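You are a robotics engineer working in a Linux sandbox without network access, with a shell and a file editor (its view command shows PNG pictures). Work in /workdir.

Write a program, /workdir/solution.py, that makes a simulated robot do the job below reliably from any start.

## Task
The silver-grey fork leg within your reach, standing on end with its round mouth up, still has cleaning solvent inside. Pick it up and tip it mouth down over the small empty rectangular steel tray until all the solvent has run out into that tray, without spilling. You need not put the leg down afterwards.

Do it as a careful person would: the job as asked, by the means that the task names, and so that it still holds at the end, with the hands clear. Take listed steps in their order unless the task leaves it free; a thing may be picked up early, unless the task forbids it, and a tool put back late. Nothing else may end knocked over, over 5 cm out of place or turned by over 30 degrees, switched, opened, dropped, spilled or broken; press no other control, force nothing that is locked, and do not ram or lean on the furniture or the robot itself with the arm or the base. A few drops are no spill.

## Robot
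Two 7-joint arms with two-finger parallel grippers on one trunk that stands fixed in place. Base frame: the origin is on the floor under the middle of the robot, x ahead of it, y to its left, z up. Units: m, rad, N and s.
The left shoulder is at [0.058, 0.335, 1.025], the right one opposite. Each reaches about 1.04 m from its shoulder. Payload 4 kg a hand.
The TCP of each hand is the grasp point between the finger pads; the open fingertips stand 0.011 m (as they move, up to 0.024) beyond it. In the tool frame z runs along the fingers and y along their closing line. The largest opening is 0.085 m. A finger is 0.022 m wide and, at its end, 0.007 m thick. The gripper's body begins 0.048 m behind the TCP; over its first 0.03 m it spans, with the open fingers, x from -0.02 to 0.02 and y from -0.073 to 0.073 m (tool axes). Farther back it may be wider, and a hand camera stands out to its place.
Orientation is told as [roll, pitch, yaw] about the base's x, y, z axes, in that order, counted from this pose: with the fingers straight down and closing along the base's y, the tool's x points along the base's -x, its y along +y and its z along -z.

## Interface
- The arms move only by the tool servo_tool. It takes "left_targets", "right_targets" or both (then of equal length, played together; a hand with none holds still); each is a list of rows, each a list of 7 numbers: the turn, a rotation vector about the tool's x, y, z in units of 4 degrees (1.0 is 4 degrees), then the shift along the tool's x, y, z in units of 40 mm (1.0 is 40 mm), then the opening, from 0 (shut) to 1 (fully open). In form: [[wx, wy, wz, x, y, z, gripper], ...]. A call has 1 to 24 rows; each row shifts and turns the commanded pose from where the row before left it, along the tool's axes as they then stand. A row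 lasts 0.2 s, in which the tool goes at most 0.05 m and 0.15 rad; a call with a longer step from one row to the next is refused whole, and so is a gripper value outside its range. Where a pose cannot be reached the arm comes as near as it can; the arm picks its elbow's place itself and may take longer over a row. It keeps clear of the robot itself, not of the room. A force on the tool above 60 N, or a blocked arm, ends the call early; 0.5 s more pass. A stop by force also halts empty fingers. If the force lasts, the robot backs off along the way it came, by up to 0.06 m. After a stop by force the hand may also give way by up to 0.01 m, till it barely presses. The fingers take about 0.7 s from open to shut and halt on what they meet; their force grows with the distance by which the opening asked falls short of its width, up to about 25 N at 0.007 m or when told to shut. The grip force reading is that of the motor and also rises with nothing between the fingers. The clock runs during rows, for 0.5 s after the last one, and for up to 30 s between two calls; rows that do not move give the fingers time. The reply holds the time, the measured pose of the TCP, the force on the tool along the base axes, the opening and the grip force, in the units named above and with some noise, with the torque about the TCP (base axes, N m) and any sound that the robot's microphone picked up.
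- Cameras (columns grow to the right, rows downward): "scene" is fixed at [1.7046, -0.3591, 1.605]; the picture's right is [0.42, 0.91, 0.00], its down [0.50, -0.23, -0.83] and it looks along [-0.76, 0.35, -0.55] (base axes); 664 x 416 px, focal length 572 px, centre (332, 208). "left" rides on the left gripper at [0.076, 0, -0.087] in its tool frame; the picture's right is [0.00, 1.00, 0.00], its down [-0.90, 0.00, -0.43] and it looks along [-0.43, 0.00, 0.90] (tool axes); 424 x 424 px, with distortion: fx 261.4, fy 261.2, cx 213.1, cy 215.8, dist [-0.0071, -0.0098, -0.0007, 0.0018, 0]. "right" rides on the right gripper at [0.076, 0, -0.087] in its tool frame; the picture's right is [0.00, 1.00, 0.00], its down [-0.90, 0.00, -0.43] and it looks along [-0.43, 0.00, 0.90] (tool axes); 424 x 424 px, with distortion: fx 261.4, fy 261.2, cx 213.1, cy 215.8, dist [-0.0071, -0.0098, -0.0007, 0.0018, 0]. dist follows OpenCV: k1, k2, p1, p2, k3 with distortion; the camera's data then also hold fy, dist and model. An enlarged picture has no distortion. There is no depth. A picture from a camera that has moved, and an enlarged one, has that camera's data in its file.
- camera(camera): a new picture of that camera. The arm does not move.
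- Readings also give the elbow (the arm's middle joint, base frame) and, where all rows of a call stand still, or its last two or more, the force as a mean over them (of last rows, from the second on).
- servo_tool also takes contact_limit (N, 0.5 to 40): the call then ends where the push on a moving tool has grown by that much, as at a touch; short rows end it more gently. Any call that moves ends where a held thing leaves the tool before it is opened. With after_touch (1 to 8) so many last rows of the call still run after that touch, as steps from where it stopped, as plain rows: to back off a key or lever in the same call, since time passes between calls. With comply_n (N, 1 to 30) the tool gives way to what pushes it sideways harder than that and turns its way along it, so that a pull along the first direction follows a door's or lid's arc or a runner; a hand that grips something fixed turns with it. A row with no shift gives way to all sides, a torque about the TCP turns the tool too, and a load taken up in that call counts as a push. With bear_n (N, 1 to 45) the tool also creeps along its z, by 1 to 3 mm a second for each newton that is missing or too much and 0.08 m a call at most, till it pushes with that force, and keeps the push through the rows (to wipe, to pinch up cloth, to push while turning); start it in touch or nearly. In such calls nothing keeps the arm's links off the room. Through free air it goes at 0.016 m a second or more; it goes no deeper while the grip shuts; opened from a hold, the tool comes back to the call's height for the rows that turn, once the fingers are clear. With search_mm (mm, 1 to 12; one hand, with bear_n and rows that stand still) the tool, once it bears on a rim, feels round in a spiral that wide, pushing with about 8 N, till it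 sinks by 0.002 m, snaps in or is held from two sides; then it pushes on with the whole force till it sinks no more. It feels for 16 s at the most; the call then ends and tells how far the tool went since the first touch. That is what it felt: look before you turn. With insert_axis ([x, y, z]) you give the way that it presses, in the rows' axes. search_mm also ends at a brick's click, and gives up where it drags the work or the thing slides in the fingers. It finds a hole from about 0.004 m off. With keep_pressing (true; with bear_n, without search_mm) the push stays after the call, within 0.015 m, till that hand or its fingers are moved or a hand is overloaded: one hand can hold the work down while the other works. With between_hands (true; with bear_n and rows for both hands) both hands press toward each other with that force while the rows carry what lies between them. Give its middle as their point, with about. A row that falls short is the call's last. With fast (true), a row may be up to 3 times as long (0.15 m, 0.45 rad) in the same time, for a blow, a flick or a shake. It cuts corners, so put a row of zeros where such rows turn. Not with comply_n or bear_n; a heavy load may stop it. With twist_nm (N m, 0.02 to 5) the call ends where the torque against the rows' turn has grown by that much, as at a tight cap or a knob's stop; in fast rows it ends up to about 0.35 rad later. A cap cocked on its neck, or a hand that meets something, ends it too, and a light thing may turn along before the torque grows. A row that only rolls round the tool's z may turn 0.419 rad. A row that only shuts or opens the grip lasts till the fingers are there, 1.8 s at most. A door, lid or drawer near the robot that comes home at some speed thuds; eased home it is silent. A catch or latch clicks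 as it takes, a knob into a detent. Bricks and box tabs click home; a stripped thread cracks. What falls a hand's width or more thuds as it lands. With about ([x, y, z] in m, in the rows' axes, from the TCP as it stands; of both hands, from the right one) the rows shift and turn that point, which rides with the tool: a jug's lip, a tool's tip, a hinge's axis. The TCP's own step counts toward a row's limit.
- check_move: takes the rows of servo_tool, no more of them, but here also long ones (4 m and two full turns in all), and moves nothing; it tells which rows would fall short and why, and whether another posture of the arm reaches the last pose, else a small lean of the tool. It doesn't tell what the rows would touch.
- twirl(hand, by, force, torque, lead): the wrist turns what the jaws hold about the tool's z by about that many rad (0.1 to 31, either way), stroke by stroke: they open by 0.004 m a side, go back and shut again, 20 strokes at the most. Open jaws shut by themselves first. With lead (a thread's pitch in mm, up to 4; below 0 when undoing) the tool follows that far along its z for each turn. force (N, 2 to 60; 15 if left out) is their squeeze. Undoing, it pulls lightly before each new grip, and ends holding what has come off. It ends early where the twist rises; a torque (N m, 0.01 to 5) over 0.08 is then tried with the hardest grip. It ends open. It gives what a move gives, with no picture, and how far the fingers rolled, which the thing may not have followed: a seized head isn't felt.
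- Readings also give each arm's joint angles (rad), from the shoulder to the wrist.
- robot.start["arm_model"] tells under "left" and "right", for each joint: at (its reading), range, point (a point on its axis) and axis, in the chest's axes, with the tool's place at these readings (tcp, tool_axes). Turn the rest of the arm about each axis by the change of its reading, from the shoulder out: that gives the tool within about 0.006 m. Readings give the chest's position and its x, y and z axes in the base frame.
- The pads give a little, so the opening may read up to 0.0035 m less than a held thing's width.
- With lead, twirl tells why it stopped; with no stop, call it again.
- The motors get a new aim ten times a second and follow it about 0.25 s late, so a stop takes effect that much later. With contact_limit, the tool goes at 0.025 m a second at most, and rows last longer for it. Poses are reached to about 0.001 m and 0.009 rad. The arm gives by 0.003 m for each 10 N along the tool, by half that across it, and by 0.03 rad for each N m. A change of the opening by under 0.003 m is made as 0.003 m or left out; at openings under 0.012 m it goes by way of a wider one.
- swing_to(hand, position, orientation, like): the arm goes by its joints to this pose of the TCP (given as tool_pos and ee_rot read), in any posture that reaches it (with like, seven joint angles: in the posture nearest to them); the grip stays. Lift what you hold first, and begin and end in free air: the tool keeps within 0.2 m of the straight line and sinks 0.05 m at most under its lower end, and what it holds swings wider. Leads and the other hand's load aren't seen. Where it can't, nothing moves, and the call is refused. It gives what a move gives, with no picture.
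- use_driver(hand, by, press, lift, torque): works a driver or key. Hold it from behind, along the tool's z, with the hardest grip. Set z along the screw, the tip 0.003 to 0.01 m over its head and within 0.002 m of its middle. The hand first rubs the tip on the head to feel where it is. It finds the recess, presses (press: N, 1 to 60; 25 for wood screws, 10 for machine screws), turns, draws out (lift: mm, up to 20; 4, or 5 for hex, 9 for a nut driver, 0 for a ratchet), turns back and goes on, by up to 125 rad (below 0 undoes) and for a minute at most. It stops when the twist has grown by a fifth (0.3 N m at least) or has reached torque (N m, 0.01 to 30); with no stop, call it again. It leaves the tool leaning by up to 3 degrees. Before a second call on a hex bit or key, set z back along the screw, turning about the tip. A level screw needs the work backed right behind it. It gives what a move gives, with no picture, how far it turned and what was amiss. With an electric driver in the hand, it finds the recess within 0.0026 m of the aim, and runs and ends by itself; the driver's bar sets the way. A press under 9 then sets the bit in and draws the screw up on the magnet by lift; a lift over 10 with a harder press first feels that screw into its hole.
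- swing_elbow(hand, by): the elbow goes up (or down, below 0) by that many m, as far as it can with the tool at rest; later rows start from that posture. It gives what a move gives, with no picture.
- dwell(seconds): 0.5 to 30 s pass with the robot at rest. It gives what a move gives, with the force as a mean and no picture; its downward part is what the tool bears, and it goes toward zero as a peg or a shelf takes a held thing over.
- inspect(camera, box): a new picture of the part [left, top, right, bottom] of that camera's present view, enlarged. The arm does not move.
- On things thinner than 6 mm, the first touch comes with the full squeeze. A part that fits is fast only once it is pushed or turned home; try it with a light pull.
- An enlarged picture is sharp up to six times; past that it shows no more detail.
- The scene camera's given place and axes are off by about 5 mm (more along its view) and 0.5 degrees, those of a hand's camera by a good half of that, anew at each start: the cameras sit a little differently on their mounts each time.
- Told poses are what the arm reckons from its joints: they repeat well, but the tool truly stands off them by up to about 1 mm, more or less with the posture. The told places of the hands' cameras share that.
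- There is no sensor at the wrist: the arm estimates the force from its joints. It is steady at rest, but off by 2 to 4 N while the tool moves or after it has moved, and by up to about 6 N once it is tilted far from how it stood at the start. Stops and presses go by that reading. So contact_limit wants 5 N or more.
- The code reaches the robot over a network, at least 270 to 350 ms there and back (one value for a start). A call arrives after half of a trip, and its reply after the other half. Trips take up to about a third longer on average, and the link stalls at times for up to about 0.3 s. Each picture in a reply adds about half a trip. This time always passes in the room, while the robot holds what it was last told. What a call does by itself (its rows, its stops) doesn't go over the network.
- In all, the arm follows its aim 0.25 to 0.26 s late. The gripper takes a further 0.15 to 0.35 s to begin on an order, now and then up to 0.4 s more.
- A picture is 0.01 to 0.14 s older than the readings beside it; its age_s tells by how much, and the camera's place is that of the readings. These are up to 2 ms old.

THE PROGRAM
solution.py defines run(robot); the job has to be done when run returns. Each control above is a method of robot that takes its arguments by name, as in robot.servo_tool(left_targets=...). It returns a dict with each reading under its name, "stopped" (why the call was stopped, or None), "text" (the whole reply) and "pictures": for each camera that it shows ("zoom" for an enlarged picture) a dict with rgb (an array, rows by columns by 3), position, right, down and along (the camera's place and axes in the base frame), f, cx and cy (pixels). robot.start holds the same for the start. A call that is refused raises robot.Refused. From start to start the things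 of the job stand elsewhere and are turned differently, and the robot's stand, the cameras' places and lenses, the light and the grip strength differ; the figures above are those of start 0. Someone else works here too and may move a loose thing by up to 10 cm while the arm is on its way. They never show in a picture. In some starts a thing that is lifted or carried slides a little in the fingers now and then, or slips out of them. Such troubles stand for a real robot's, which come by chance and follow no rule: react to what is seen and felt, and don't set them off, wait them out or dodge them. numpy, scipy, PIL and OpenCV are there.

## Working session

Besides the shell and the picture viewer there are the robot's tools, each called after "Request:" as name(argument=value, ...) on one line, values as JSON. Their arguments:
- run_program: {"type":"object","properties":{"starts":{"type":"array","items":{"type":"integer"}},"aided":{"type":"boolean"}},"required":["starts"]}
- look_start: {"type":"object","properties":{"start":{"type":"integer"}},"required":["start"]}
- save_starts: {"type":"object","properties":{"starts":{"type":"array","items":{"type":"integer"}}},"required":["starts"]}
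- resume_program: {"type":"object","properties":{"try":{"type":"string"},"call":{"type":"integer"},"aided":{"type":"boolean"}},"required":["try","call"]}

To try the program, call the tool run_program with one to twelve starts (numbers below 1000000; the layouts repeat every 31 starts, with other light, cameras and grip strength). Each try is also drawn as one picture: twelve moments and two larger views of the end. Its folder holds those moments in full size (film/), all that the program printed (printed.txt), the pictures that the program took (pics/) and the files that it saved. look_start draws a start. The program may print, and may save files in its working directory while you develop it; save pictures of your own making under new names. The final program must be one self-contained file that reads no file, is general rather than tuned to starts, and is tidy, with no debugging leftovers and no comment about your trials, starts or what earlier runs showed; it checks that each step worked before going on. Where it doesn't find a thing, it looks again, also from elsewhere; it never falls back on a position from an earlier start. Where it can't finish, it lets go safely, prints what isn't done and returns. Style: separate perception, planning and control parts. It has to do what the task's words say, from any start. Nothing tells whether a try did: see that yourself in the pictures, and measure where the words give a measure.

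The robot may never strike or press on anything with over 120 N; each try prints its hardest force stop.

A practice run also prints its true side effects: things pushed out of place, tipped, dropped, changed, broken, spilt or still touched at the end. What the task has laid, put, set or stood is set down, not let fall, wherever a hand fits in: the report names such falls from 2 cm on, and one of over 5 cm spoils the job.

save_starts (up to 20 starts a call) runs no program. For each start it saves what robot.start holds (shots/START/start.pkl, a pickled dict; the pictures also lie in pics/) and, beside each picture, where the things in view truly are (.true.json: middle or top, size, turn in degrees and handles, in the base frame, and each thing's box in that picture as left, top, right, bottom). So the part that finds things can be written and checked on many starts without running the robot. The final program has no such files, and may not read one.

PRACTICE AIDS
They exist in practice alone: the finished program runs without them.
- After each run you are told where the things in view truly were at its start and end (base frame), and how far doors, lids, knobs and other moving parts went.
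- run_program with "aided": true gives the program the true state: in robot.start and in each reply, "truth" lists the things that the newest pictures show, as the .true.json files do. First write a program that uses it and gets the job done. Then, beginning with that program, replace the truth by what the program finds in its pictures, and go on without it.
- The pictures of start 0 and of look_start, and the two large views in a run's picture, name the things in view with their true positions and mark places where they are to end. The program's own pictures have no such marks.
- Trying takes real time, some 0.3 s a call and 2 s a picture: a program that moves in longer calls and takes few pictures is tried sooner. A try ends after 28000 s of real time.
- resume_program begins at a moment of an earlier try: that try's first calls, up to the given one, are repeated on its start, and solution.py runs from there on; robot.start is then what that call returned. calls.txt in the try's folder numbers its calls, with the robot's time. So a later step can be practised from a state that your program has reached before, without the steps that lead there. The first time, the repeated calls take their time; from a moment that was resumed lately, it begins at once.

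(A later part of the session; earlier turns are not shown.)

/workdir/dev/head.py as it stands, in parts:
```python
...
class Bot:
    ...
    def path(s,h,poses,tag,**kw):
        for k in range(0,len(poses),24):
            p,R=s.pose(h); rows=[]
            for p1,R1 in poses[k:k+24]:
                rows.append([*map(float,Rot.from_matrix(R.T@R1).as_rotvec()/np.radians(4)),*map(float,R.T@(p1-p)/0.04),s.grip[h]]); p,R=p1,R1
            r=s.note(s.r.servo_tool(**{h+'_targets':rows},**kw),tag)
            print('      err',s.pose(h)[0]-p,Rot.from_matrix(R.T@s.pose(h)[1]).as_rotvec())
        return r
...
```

Request:
run_program(starts=[1025,20491,77777,314159,424242,500003,612345,700001,818181,900017,987654,123457])

```text
start 1025: the program ran to its end; ended at 114 s after 59 calls; force stops 0; side effects: none; picture: runs/015_start1025/film.png
truly, at the start (base frame, m): fork leg middle [0.968, 0.066, 0.912], turned 120.0 degrees; small steel tray middle [0.828, -0.193, 0.766], turned -179.0 degrees
truly, at the end (base frame, m): fork leg middle [0.878, -0.116, 0.996], turned -179.0 degrees; small steel tray middle [0.828, -0.193, 0.766], turned -179.0 degrees; wrench battery release key middle [1.063, -0.156, 0.783], turned to -0.0 degrees (shut 0.0, open 12.0); wrench battery middle [1.092, -0.11, 0.784], turned -133.0 degrees; wrench trigger middle [1.155, -0.202, 0.783], slid to -0.0 (shut 0.0, open 0.007); wrench direction switch middle [1.183, -0.197, 0.783], slid to 0.0 (shut 0.0, open 0.003); wrench anvil middle [1.134, -0.314, 0.781], turned to 0.0 degrees (shut 0.0, open 360.0); impact wrench middle [1.163, -0.2, 0.783], turned -133.0 degrees; green cloth middle [0.937, -0.456, 0.762], its own corners [[0.846, -0.48, 0.751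], [0.924, -0.532, 0.751], [0.991, -0.422, 0.751], [0.833, -0.425, 0.751]], 46% lying open
truly, parts that move: wrench battery release key turns from 0 (shut) to 12 (open) degrees: -0 at the start, -0 to -0 on the way, -0 at the end; wrench trigger slides from 0 (shut) to 7 (open) mm: -0 at the start, -0 to -0 on the way, -0 at the end; wrench anvil turns from 0 (shut) to 360 (open) degrees: 0 at the start, 0 to 0 on the way, 0 at the end; wrench direction switch slides from 0 (shut) to 3 (open) mm: 0 at the start, 0 to 0 on the way, 0 at the end
Done: the leg has run dry into the tray and is held mouth down over it.

start 20491: the program ran to its end; ended at 129 s after 59 calls; force stops 0; side effects: none; picture: runs/015_start20491/film.png
truly, at the start (base frame, m): fork leg middle [0.809, 0.332, 0.912], turned 178.0 degrees; small steel tray middle [0.842, -0.092, 0.766], turned 20.0 degrees
truly, at the end (base frame, m): fork leg middle [0.871, -0.013, 0.993], turned -152.0 degrees; small steel tray middle [0.842, -0.092, 0.766], turned 20.0 degrees; wrench battery release key middle [1.063, -0.156, 0.783], turned to -0.0 degrees (shut 0.0, open 12.0); wrench battery middle [1.092, -0.11, 0.784], turned -133.0 degrees; wrench trigger middle [1.155, -0.202, 0.783], slid to -0.0 (shut 0.0, open 0.007); impact wrench middle [1.163, -0.2, 0.783], turned -133.0 degrees; wrench anvil middle [1.134, -0.314, 0.781], turned to 0.0 degrees (shut 0.0, open 360.0)
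truly, parts that move: wrench battery release key turns from 0 (shut) to 12 (open) degrees: -0 at the start, -0 to -0 on the way, -0 at the end; wrench trigger slides from 0 (shut) to 7 (open) mm: -0 at the start, -0 to -0 on the way, -0 at the end; wrench direction switch slides from 0 (shut) to 3 (open) mm: 0 at the start, 0 to 0 on the way, 0 at the end; wrench anvil turns from 0 (shut) to 360 (open) degrees: 0 at the start, 0 to 0 on the way, 0 at the end
Done: the leg has run dry into the tray and is held mouth down over it.

start 77777: the program ran to its end; ended at 113 s after 59 calls; force stops 0; side effects: none; picture: runs/015_start77777/film.png
truly, at the start (base frame, m): fork leg middle [0.749, 0.319, 0.912], turned 136.0 degrees; small steel tray middle [0.758, -0.101, 0.766], turned -176.0 degrees
truly, at the end (base frame, m): fork leg middle [0.789, -0.025, 0.992], turned 159.0 degrees; small steel tray middle [0.758, -0.101, 0.766], turned -176.0 degrees; wrench battery release key middle [0.963, -0.106, 0.783], turned to -0.0 degrees (shut 0.0, open 12.0); wrench battery middle [0.992, -0.06, 0.784], turned -133.0 degrees; wrench trigger middle [1.055, -0.152, 0.783], slid to -0.0 (shut 0.0, open 0.007); wrench direction switch middle [1.083, -0.147, 0.783], slid to 0.0 (shut 0.0, open 0.003); impact wrench middle [1.063, -0.15, 0.783], turned -133.0 degrees; wrench anvil middle [1.034, -0.264, 0.781], turned to 0.0 degrees (shut 0.0, open 360.0); green cloth middle [0.837, -0.406, 0.762], its own corners [[0.746, -0.43, 0.751], [0.824, -0.482, 0.751], [0.891, -0.372, 0.751], [0.733, -0.375, 0.751]], 46% lying open
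truly, parts that move: wrench battery release key turns from 0 (shut) to 12 (open) degrees: -0 at the start, -0 to -0 on the way, -0 at the end; wrench trigger slides from 0 (shut) to 7 (open) mm: -0 at the start, -0 to -0 on the way, -0 at the end; wrench direction switch slides from 0 (shut) to 3 (open) mm: 0 at the start, 0 to 0 on the way, 0 at the end; wrench anvil turns from 0 (shut) to 360 (open) degrees: 0 at the start, 0 to 0 on the way, 0 at the end
Done: the leg has run dry into the tray and is held mouth down over it.

start 314159: the program ran to its end; ended at 113 s after 59 calls; force stops 0; side effects: none; picture: runs/015_start314159/film.png
truly, at the start (base frame, m): fork leg middle [0.825, 0.408, 0.912], turned 55.0 degrees; small steel tray middle [0.791, -0.031, 0.766], turned 81.0 degrees
truly, at the end (base frame, m): fork leg middle [0.803, 0.047, 0.984], turned -85.0 degrees; small steel tray middle [0.791, -0.031, 0.766], turned 81.0 degrees; wrench battery release key middle [1.013, -0.106, 0.783], turned to -0.0 degrees (shut 0.0, open 12.0); wrench battery middle [1.042, -0.06, 0.784], turned -133.0 degrees; wrench trigger middle [1.105, -0.152, 0.783], slid to -0.0 (shut 0.0, open 0.007); impact wrench middle [1.113, -0.15, 0.783], turned -133.0 degrees; wrench anvil middle [1.084, -0.264, 0.781], turned to 0.0 degrees (shut 0.0, open 360.0)
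truly, parts that move: wrench battery release key turns from 0 (shut) to 12 (open) degrees: -0 at the start, -0 to -0 on the way, -0 at the end; wrench trigger slides from 0 (shut) to 7 (open) mm: -0 at the start, -0 to -0 on the way, -0 at the end; wrench direction switch slides from 0 (shut) to 3 (open) mm: 0 at the start, 0 to 0 on the way, 0 at the end; wrench anvil turns from 0 (shut) to 360 (open) degrees: 0 at the start, 0 to 0 on the way, 0 at the end
Done: the leg has run dry into the tray and is held mouth down over it.

start 424242: the program ran to its end; ended at 115 s after 59 calls; force stops 0; side effects: none; picture: runs/015_start424242/film.png
truly, at the start (base frame, m): fork leg middle [0.754, 0.058, 0.912], turned 13.0 degrees; small steel tray middle [0.78, -0.16, 0.766], turned 0.0 degrees
truly, at the end (base frame, m): fork leg middle [0.791, -0.254, 0.991], turned 45.0 degrees; small steel tray middle [0.78, -0.16, 0.766], turned 0.0 degrees; wrench battery release key middle [0.963, -0.156, 0.783], turned to -0.0 degrees (shut 0.0, open 12.0); green cloth middle [0.837, -0.456, 0.762], its own corners [[0.746, -0.48, 0.751], [0.824, -0.532, 0.751], [0.891, -0.422, 0.751], [0.733, -0.425, 0.751]], 46% lying open; wrench battery middle [0.992, -0.11, 0.784], turned -133.0 degrees; wrench anvil middle [1.034, -0.314, 0.781], turned to 0.0 degrees (shut 0.0, open 360.0); wrench trigger middle [1.055, -0.202, 0.783], slid to -0.0 (shut 0.0, open 0.007); wrench direction switch middle [1.083, -0.197, 0.783], slid to 0.0 (shut 0.0, open 0.003); impact wrench middle [1.063, -0.2, 0.783], turned -133.0 degrees
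truly, parts that move: wrench battery release key turns from 0 (shut) to 12 (open) degrees: -0 at the start, -0 to -0 on the way, -0 at the end; wrench trigger slides from 0 (shut) to 7 (open) mm: -0 at the start, -0 to -0 on the way, -0 at the end; wrench direction switch slides from 0 (shut) to 3 (open) mm: 0 at the start, 0 to 0 on the way, 0 at the end; wrench anvil turns from 0 (shut) to 360 (open) degrees: 0 at the start, 0 to 0 on the way, 0 at the end
Done: the leg has run dry into the tray and is held mouth down over it.

start 500003: the program ran to its end; ended at 125 s after 59 calls; force stops 0; side effects: none; picture: runs/015_start500003/film.png
truly, at the start (base frame, m): fork leg middle [0.726, 0.232, 0.912], turned -173.0 degrees; small steel tray middle [0.812, -0.185, 0.766], turned 159.0 degrees
truly, at the end (base frame, m): fork leg middle [0.811, -0.27, 0.997], turned -149.0 degrees; small steel tray middle [0.812, -0.185, 0.766], turned 159.0 degrees; wrench battery release key middle [1.013, -0.156, 0.783], turned to -0.0 degrees (shut 0.0, open 12.0); green cloth middle [0.887, -0.456, 0.762], its own corners [[0.796, -0.48, 0.751], [0.874, -0.532, 0.751], [0.941, -0.422, 0.751], [0.783, -0.425, 0.751]], 46% lying open; wrench battery middle [1.042, -0.11, 0.784], turned -133.0 degrees; wrench anvil middle [1.084, -0.314, 0.781], turned to 0.0 degrees (shut 0.0, open 360.0); wrench trigger middle [1.105, -0.202, 0.783], slid to -0.0 (shut 0.0, open 0.007); impact wrench middle [1.113, -0.2, 0.783], turned -133.0 degrees
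truly, parts that move: wrench battery release key turns from 0 (shut) to 12 (open) degrees: -0 at the start, -0 to -0 on the way, -0 at the end; wrench trigger slides from 0 (shut) to 7 (open) mm: -0 at the start, -0 to -0 on the way, -0 at the end; wrench anvil turns from 0 (shut) to 360 (open) degrees: 0 at the start, 0 to 0 on the way, 0 at the end; wrench direction switch slides from 0 (shut) to 3 (open) mm: 0 at the start, 0 to 0 on the way, 0 at the end
Done: the leg has run dry into the tray and is held mouth down over it.

start 612345: the program ran to its end; ended at 114 s after 59 calls; force stops 0; side effects: none; picture: runs/015_start612345/film.png
truly, at the start (base frame, m): fork leg middle [0.968, 0.066, 0.912], turned 120.0 degrees; small steel tray middle [0.828, -0.193, 0.766], turned -179.0 degrees
truly, at the end (base frame, m): fork leg middle [0.794, -0.108, 0.989], turned -152.0 degrees; small steel tray middle [0.828, -0.193, 0.766], turned -179.0 degrees; wrench battery release key middle [1.063, -0.156, 0.783], turned to -0.0 degrees (shut 0.0, open 12.0); wrench battery middle [1.092, -0.11, 0.784], turned -133.0 degrees; wrench trigger middle [1.155, -0.202, 0.783], slid to -0.0 (shut 0.0, open 0.007); green cloth middle [0.937, -0.456, 0.762], its own corners [[0.846, -0.48, 0.751], [0.924, -0.532, 0.751], [0.991, -0.422, 0.751], [0.833, -0.425, 0.751]], 46% lying open; wrench anvil middle [1.134, -0.314, 0.781], turned to 0.0 degrees (shut 0.0, open 360.0); impact wrench middle [1.163, -0.2, 0.783], turned -133.0 degrees
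truly, parts that move: wrench battery release key turns from 0 (shut) to 12 (open) degrees: -0 at the start, -0 to -0 on the way, -0 at the end; wrench trigger slides from 0 (shut) to 7 (open) mm: -0 at the start, -0 to -0 on the way, -0 at the end; wrench anvil turns from 0 (shut) to 360 (open) degrees: 0 at the start, 0 to 0 on the way, 0 at the end; wrench direction switch slides from 0 (shut) to 3 (open) mm: 0 at the start, 0 to 0 on the way, 0 at the end
Done: the leg has run dry into the tray and is held mouth down over it.

start 700001: the program ran to its end; ended at 111 s after 59 calls; force stops 0; side effects: none; picture: runs/015_start700001/film.png
truly, at the start (base frame, m): fork leg middle [0.688, 0.292, 0.912], turned 152.0 degrees; small steel tray middle [0.764, -0.073, 0.766], turned -149.0 degrees
truly, at the end (base frame, m): fork leg middle [0.797, 0.005, 0.996], turned 143.0 degrees; small steel tray middle [0.764, -0.073, 0.766], turned -149.0 degrees; wrench battery middle [0.992, -0.11, 0.784], turned -133.0 degrees; wrench battery release key middle [0.963, -0.156, 0.783], turned to -0.0 degrees (shut 0.0, open 12.0); wrench trigger middle [1.055, -0.202, 0.783], slid to -0.0 (shut 0.0, open 0.007); impact wrench middle [1.063, -0.2, 0.783], turned -133.0 degrees; wrench anvil middle [1.034, -0.314, 0.781], turned to 0.0 degrees (shut 0.0, open 360.0)
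truly, parts that move: wrench battery release key turns from 0 (shut) to 12 (open) degrees: -0 at the start, -0 to -0 on the way, -0 at the end; wrench trigger slides from 0 (shut) to 7 (open) mm: -0 at the start, -0 to -0 on the way, -0 at the end; wrench anvil turns from 0 (shut) to 360 (open) degrees: 0 at the start, 0 to 0 on the way, 0 at the end; wrench direction switch slides from 0 (shut) to 3 (open) mm: 0 at the start, 0 to 0 on the way, 0 at the end
Done: the leg has run dry into the tray and is held mouth down over it.

start 818181: the program ran to its end; ended at 116 s after 59 calls; force stops 0; side effects: none; picture: runs/015_start818181/film.png
truly, at the start (base frame, m): fork leg middle [0.749, 0.319, 0.912], turned 136.0 degrees; small steel tray middle [0.758, -0.101, 0.766], turned -176.0 degrees
truly, at the end (base frame, m): fork leg middle [0.78, -0.02, 0.993], turned 158.0 degrees; small steel tray middle [0.758, -0.101, 0.766], turned -176.0 degrees; wrench battery release key middle [0.963, -0.106, 0.783], turned to -0.0 degrees (shut 0.0, open 12.0); wrench battery middle [0.992, -0.06, 0.784], turned -133.0 degrees; wrench trigger middle [1.055, -0.152, 0.783], slid to -0.0 (shut 0.0, open 0.007); impact wrench middle [1.063, -0.15, 0.783], turned -133.0 degrees; wrench anvil middle [1.034, -0.264, 0.781], turned to 0.0 degrees (shut 0.0, open 360.0); green cloth middle [0.837, -0.406, 0.762], its own corners [[0.746, -0.43, 0.751], [0.824, -0.482, 0.751], [0.891, -0.372, 0.751], [0.733, -0.375, 0.751]], 46% lying open
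truly, parts that move: wrench battery release key turns from 0 (shut) to 12 (open) degrees: -0 at the start, -0 to -0 on the way, -0 at the end; wrench trigger slides from 0 (shut) to 7 (open) mm: -0 at the start, -0 to -0 on the way, -0 at the end; wrench anvil turns from 0 (shut) to 360 (open) degrees: 0 at the start, 0 to 0 on the way, 0 at the end; wrench direction switch slides from 0 (shut) to 3 (open) mm: 0 at the start, 0 to 0 on the way, 0 at the end
Done: the leg has run dry into the tray and is held mouth down over it.

start 900017: the program ran to its end; ended at 119 s after 63 calls; force stops 0; side effects: none; picture: runs/015_start900017/film.png
truly, at the start (base frame, m): fork leg middle [0.767, 0.236, 0.912], turned -100.0 degrees; small steel tray middle [0.812, -0.014, 0.766], turned -99.0 degrees
truly, at the end (base frame, m): fork leg middle [0.848, 0.061, 0.99], turned 33.0 degrees; small steel tray middle [0.812, -0.014, 0.766], turned -99.0 degrees; wrench battery release key middle [1.013, -0.106, 0.783], turned to -0.0 degrees (shut 0.0, open 12.0); wrench battery middle [1.042, -0.06, 0.784], turned -133.0 degrees; wrench trigger middle [1.105, -0.152, 0.783], slid to -0.0 (shut 0.0, open 0.007); impact wrench middle [1.113, -0.15, 0.783], turned -133.0 degrees; wrench anvil middle [1.084, -0.264, 0.781], turned to 0.0 degrees (shut 0.0, open 360.0)
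truly, parts that move: wrench battery release key turns from 0 (shut) to 12 (open) degrees: -0 at the start, -0 to -0 on the way, -0 at the end; wrench trigger slides from 0 (shut) to 7 (open) mm: -0 at the start, -0 to -0 on the way, -0 at the end; wrench direction switch slides from 0 (shut) to 3 (open) mm: 0 at the start, 0 to 0 on the way, 0 at the end; wrench anvil turns from 0 (shut) to 360 (open) degrees: 0 at the start, 0 to 0 on the way, 0 at the end
Done: the leg has run dry into the tray and is held mouth down over it.

start 987654: the program ran to its end; ended at 107 s after 59 calls; force stops 0; side effects: none; picture: runs/015_start987654/film.png
truly, at the start (base frame, m): fork leg middle [0.767, 0.236, 0.912], turned -100.0 degrees; small steel tray middle [0.812, -0.014, 0.766], turned -99.0 degrees
truly, at the end (base frame, m): fork leg middle [0.821, 0.062, 0.989], turned 21.0 degrees; small steel tray middle [0.812, -0.014, 0.766], turned -99.0 degrees; wrench battery middle [1.042, -0.06, 0.784], turned -133.0 degrees; wrench battery release key middle [1.013, -0.106, 0.783], turned to -0.0 degrees (shut 0.0, open 12.0); wrench trigger middle [1.105, -0.152, 0.783], slid to -0.0 (shut 0.0, open 0.007); impact wrench middle [1.113, -0.15, 0.783], turned -133.0 degrees; wrench anvil middle [1.084, -0.264, 0.781], turned to 0.0 degrees (shut 0.0, open 360.0)
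truly, parts that move: wrench battery release key turns from 0 (shut) to 12 (open) degrees: -0 at the start, -0 to -0 on the way, -0 at the end; wrench trigger slides from 0 (shut) to 7 (open) mm: -0 at the start, -0 to -0 on the way, -0 at the end; wrench direction switch slides from 0 (shut) to 3 (open) mm: 0 at the start, 0 to 0 on the way, 0 at the end; wrench anvil turns from 0 (shut) to 360 (open) degrees: 0 at the start, 0 to 0 on the way, 0 at the end
Done: the leg has run dry into the tray and is held mouth down over it.

start 123457: the program ran to its end; ended at 111 s after 59 calls; force stops 0; side effects: none; picture: runs/015_start123457/film.png
truly, at the start (base frame, m): fork leg middle [0.886, 0.232, 0.912], turned 16.0 degrees; small steel tray middle [0.804, -0.072, 0.766], turned -156.0 degrees
truly, at the end (base frame, m): fork leg middle [0.849, -0.003, 0.996], turned -63.0 degrees; small steel tray middle [0.804, -0.072, 0.766], turned -156.0 degrees; wrench battery middle [1.042, -0.11, 0.784], turned -133.0 degrees; wrench battery release key middle [1.013, -0.156, 0.783], turned to -0.0 degrees (shut 0.0, open 12.0); wrench trigger middle [1.105, -0.202, 0.783], slid to -0.0 (shut 0.0, open 0.007); impact wrench middle [1.113, -0.2, 0.783], turned -133.0 degrees; wrench anvil middle [1.084, -0.314, 0.781], turned to 0.0 degrees (shut 0.0, open 360.0)
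truly, parts that move: wrench battery release key turns from 0 (shut) to 12 (open) degrees: -0 at the start, -0 to -0 on the way, -0 at the end; wrench trigger slides from 0 (shut) to 7 (open) mm: -0 at the start, -0 to -0 on the way, -0 at the end; wrench anvil turns from 0 (shut) to 360 (open) degrees: 0 at the start, 0 to 0 on the way, 0 at the end; wrench direction switch slides from 0 (shut) to 3 (open) mm: 0 at the start, 0 to 0 on the way, 0 at the end
Done: the leg has run dry into the tray and is held mouth down over it.
```

```bash
cd /workdir; python - <<'EOF'
import glob,cv2,json,numpy as np,sys
sys.path.insert(0,'.')
tiles=[]
trays={1025:(.828,-.193),20491:(.842,-.092),77777:(.758,-.101),314159:(.791,-.031),424242:(.78,-.16),500003:(.812,-.185),612345:(.828,-.193),700001:(.764,-.073),818181:(.758,-.101),900017:(.812,-.014),987654:(.812,-.014),123457:(.804,-.072)}
for n,t in trays.items():
    f=sorted(glob.glob(f'runs/015_start{n}/pics/*.png'))[-2]
    im=cv2.imread(f)
    im=cv2.resize(im[40:330,70:360],(400,400),interpolation=cv2.INTER_CUBIC); cv2.putText(im,str(n),(5,390),0,0.9,(0,0,255),2); tiles.append(im)
cv2.imwrite('dev/ends15.png',np.vstack([np.hstack(tiles[i:i+4]) for i in (0,4,8)]))
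EOF
cmp solution.py runs/015_start1025/solution.py && cmp solution.py runs/013_start20/solution.py && echo same
```

```text
same
```

View /workdir/dev/ends15.png

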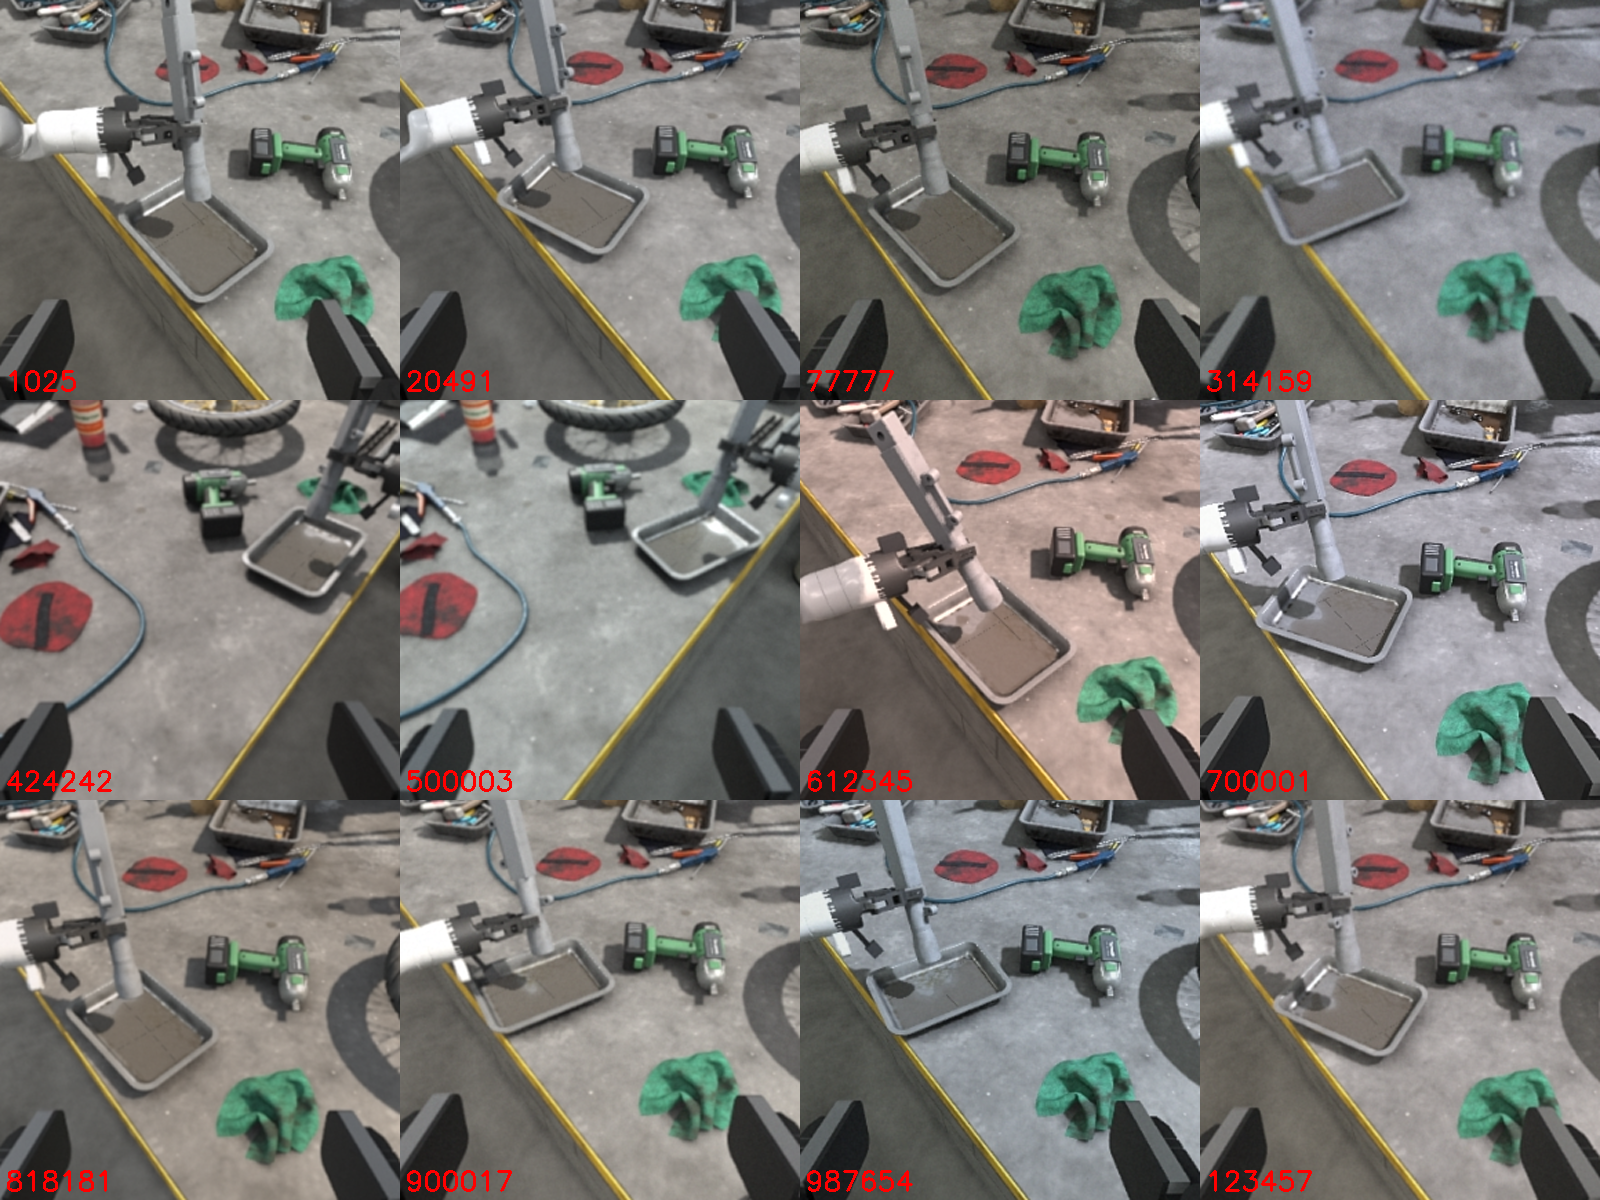

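View /workdir/runs/015_start612345/film.png

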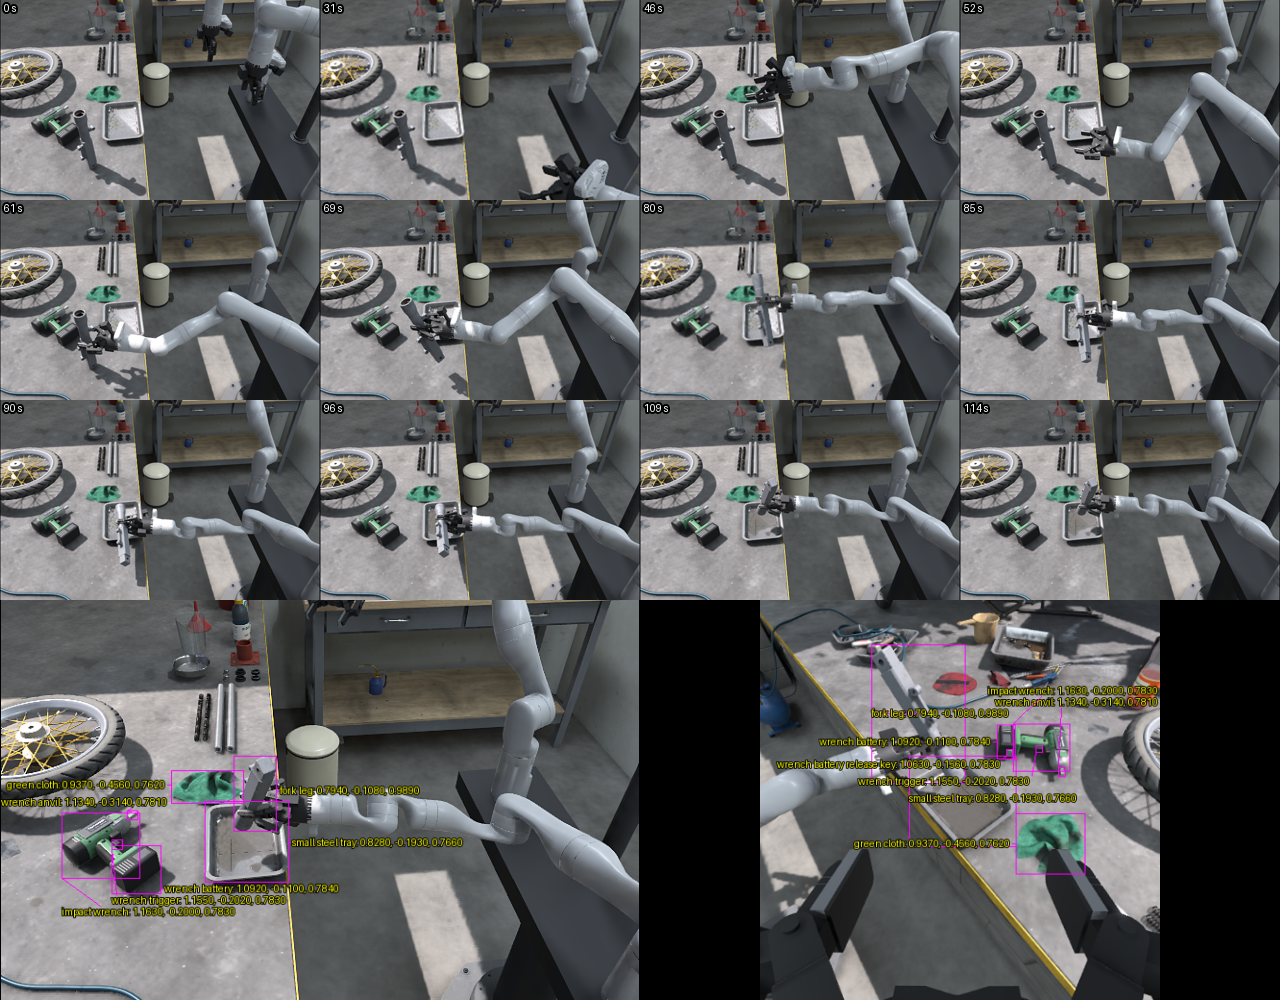

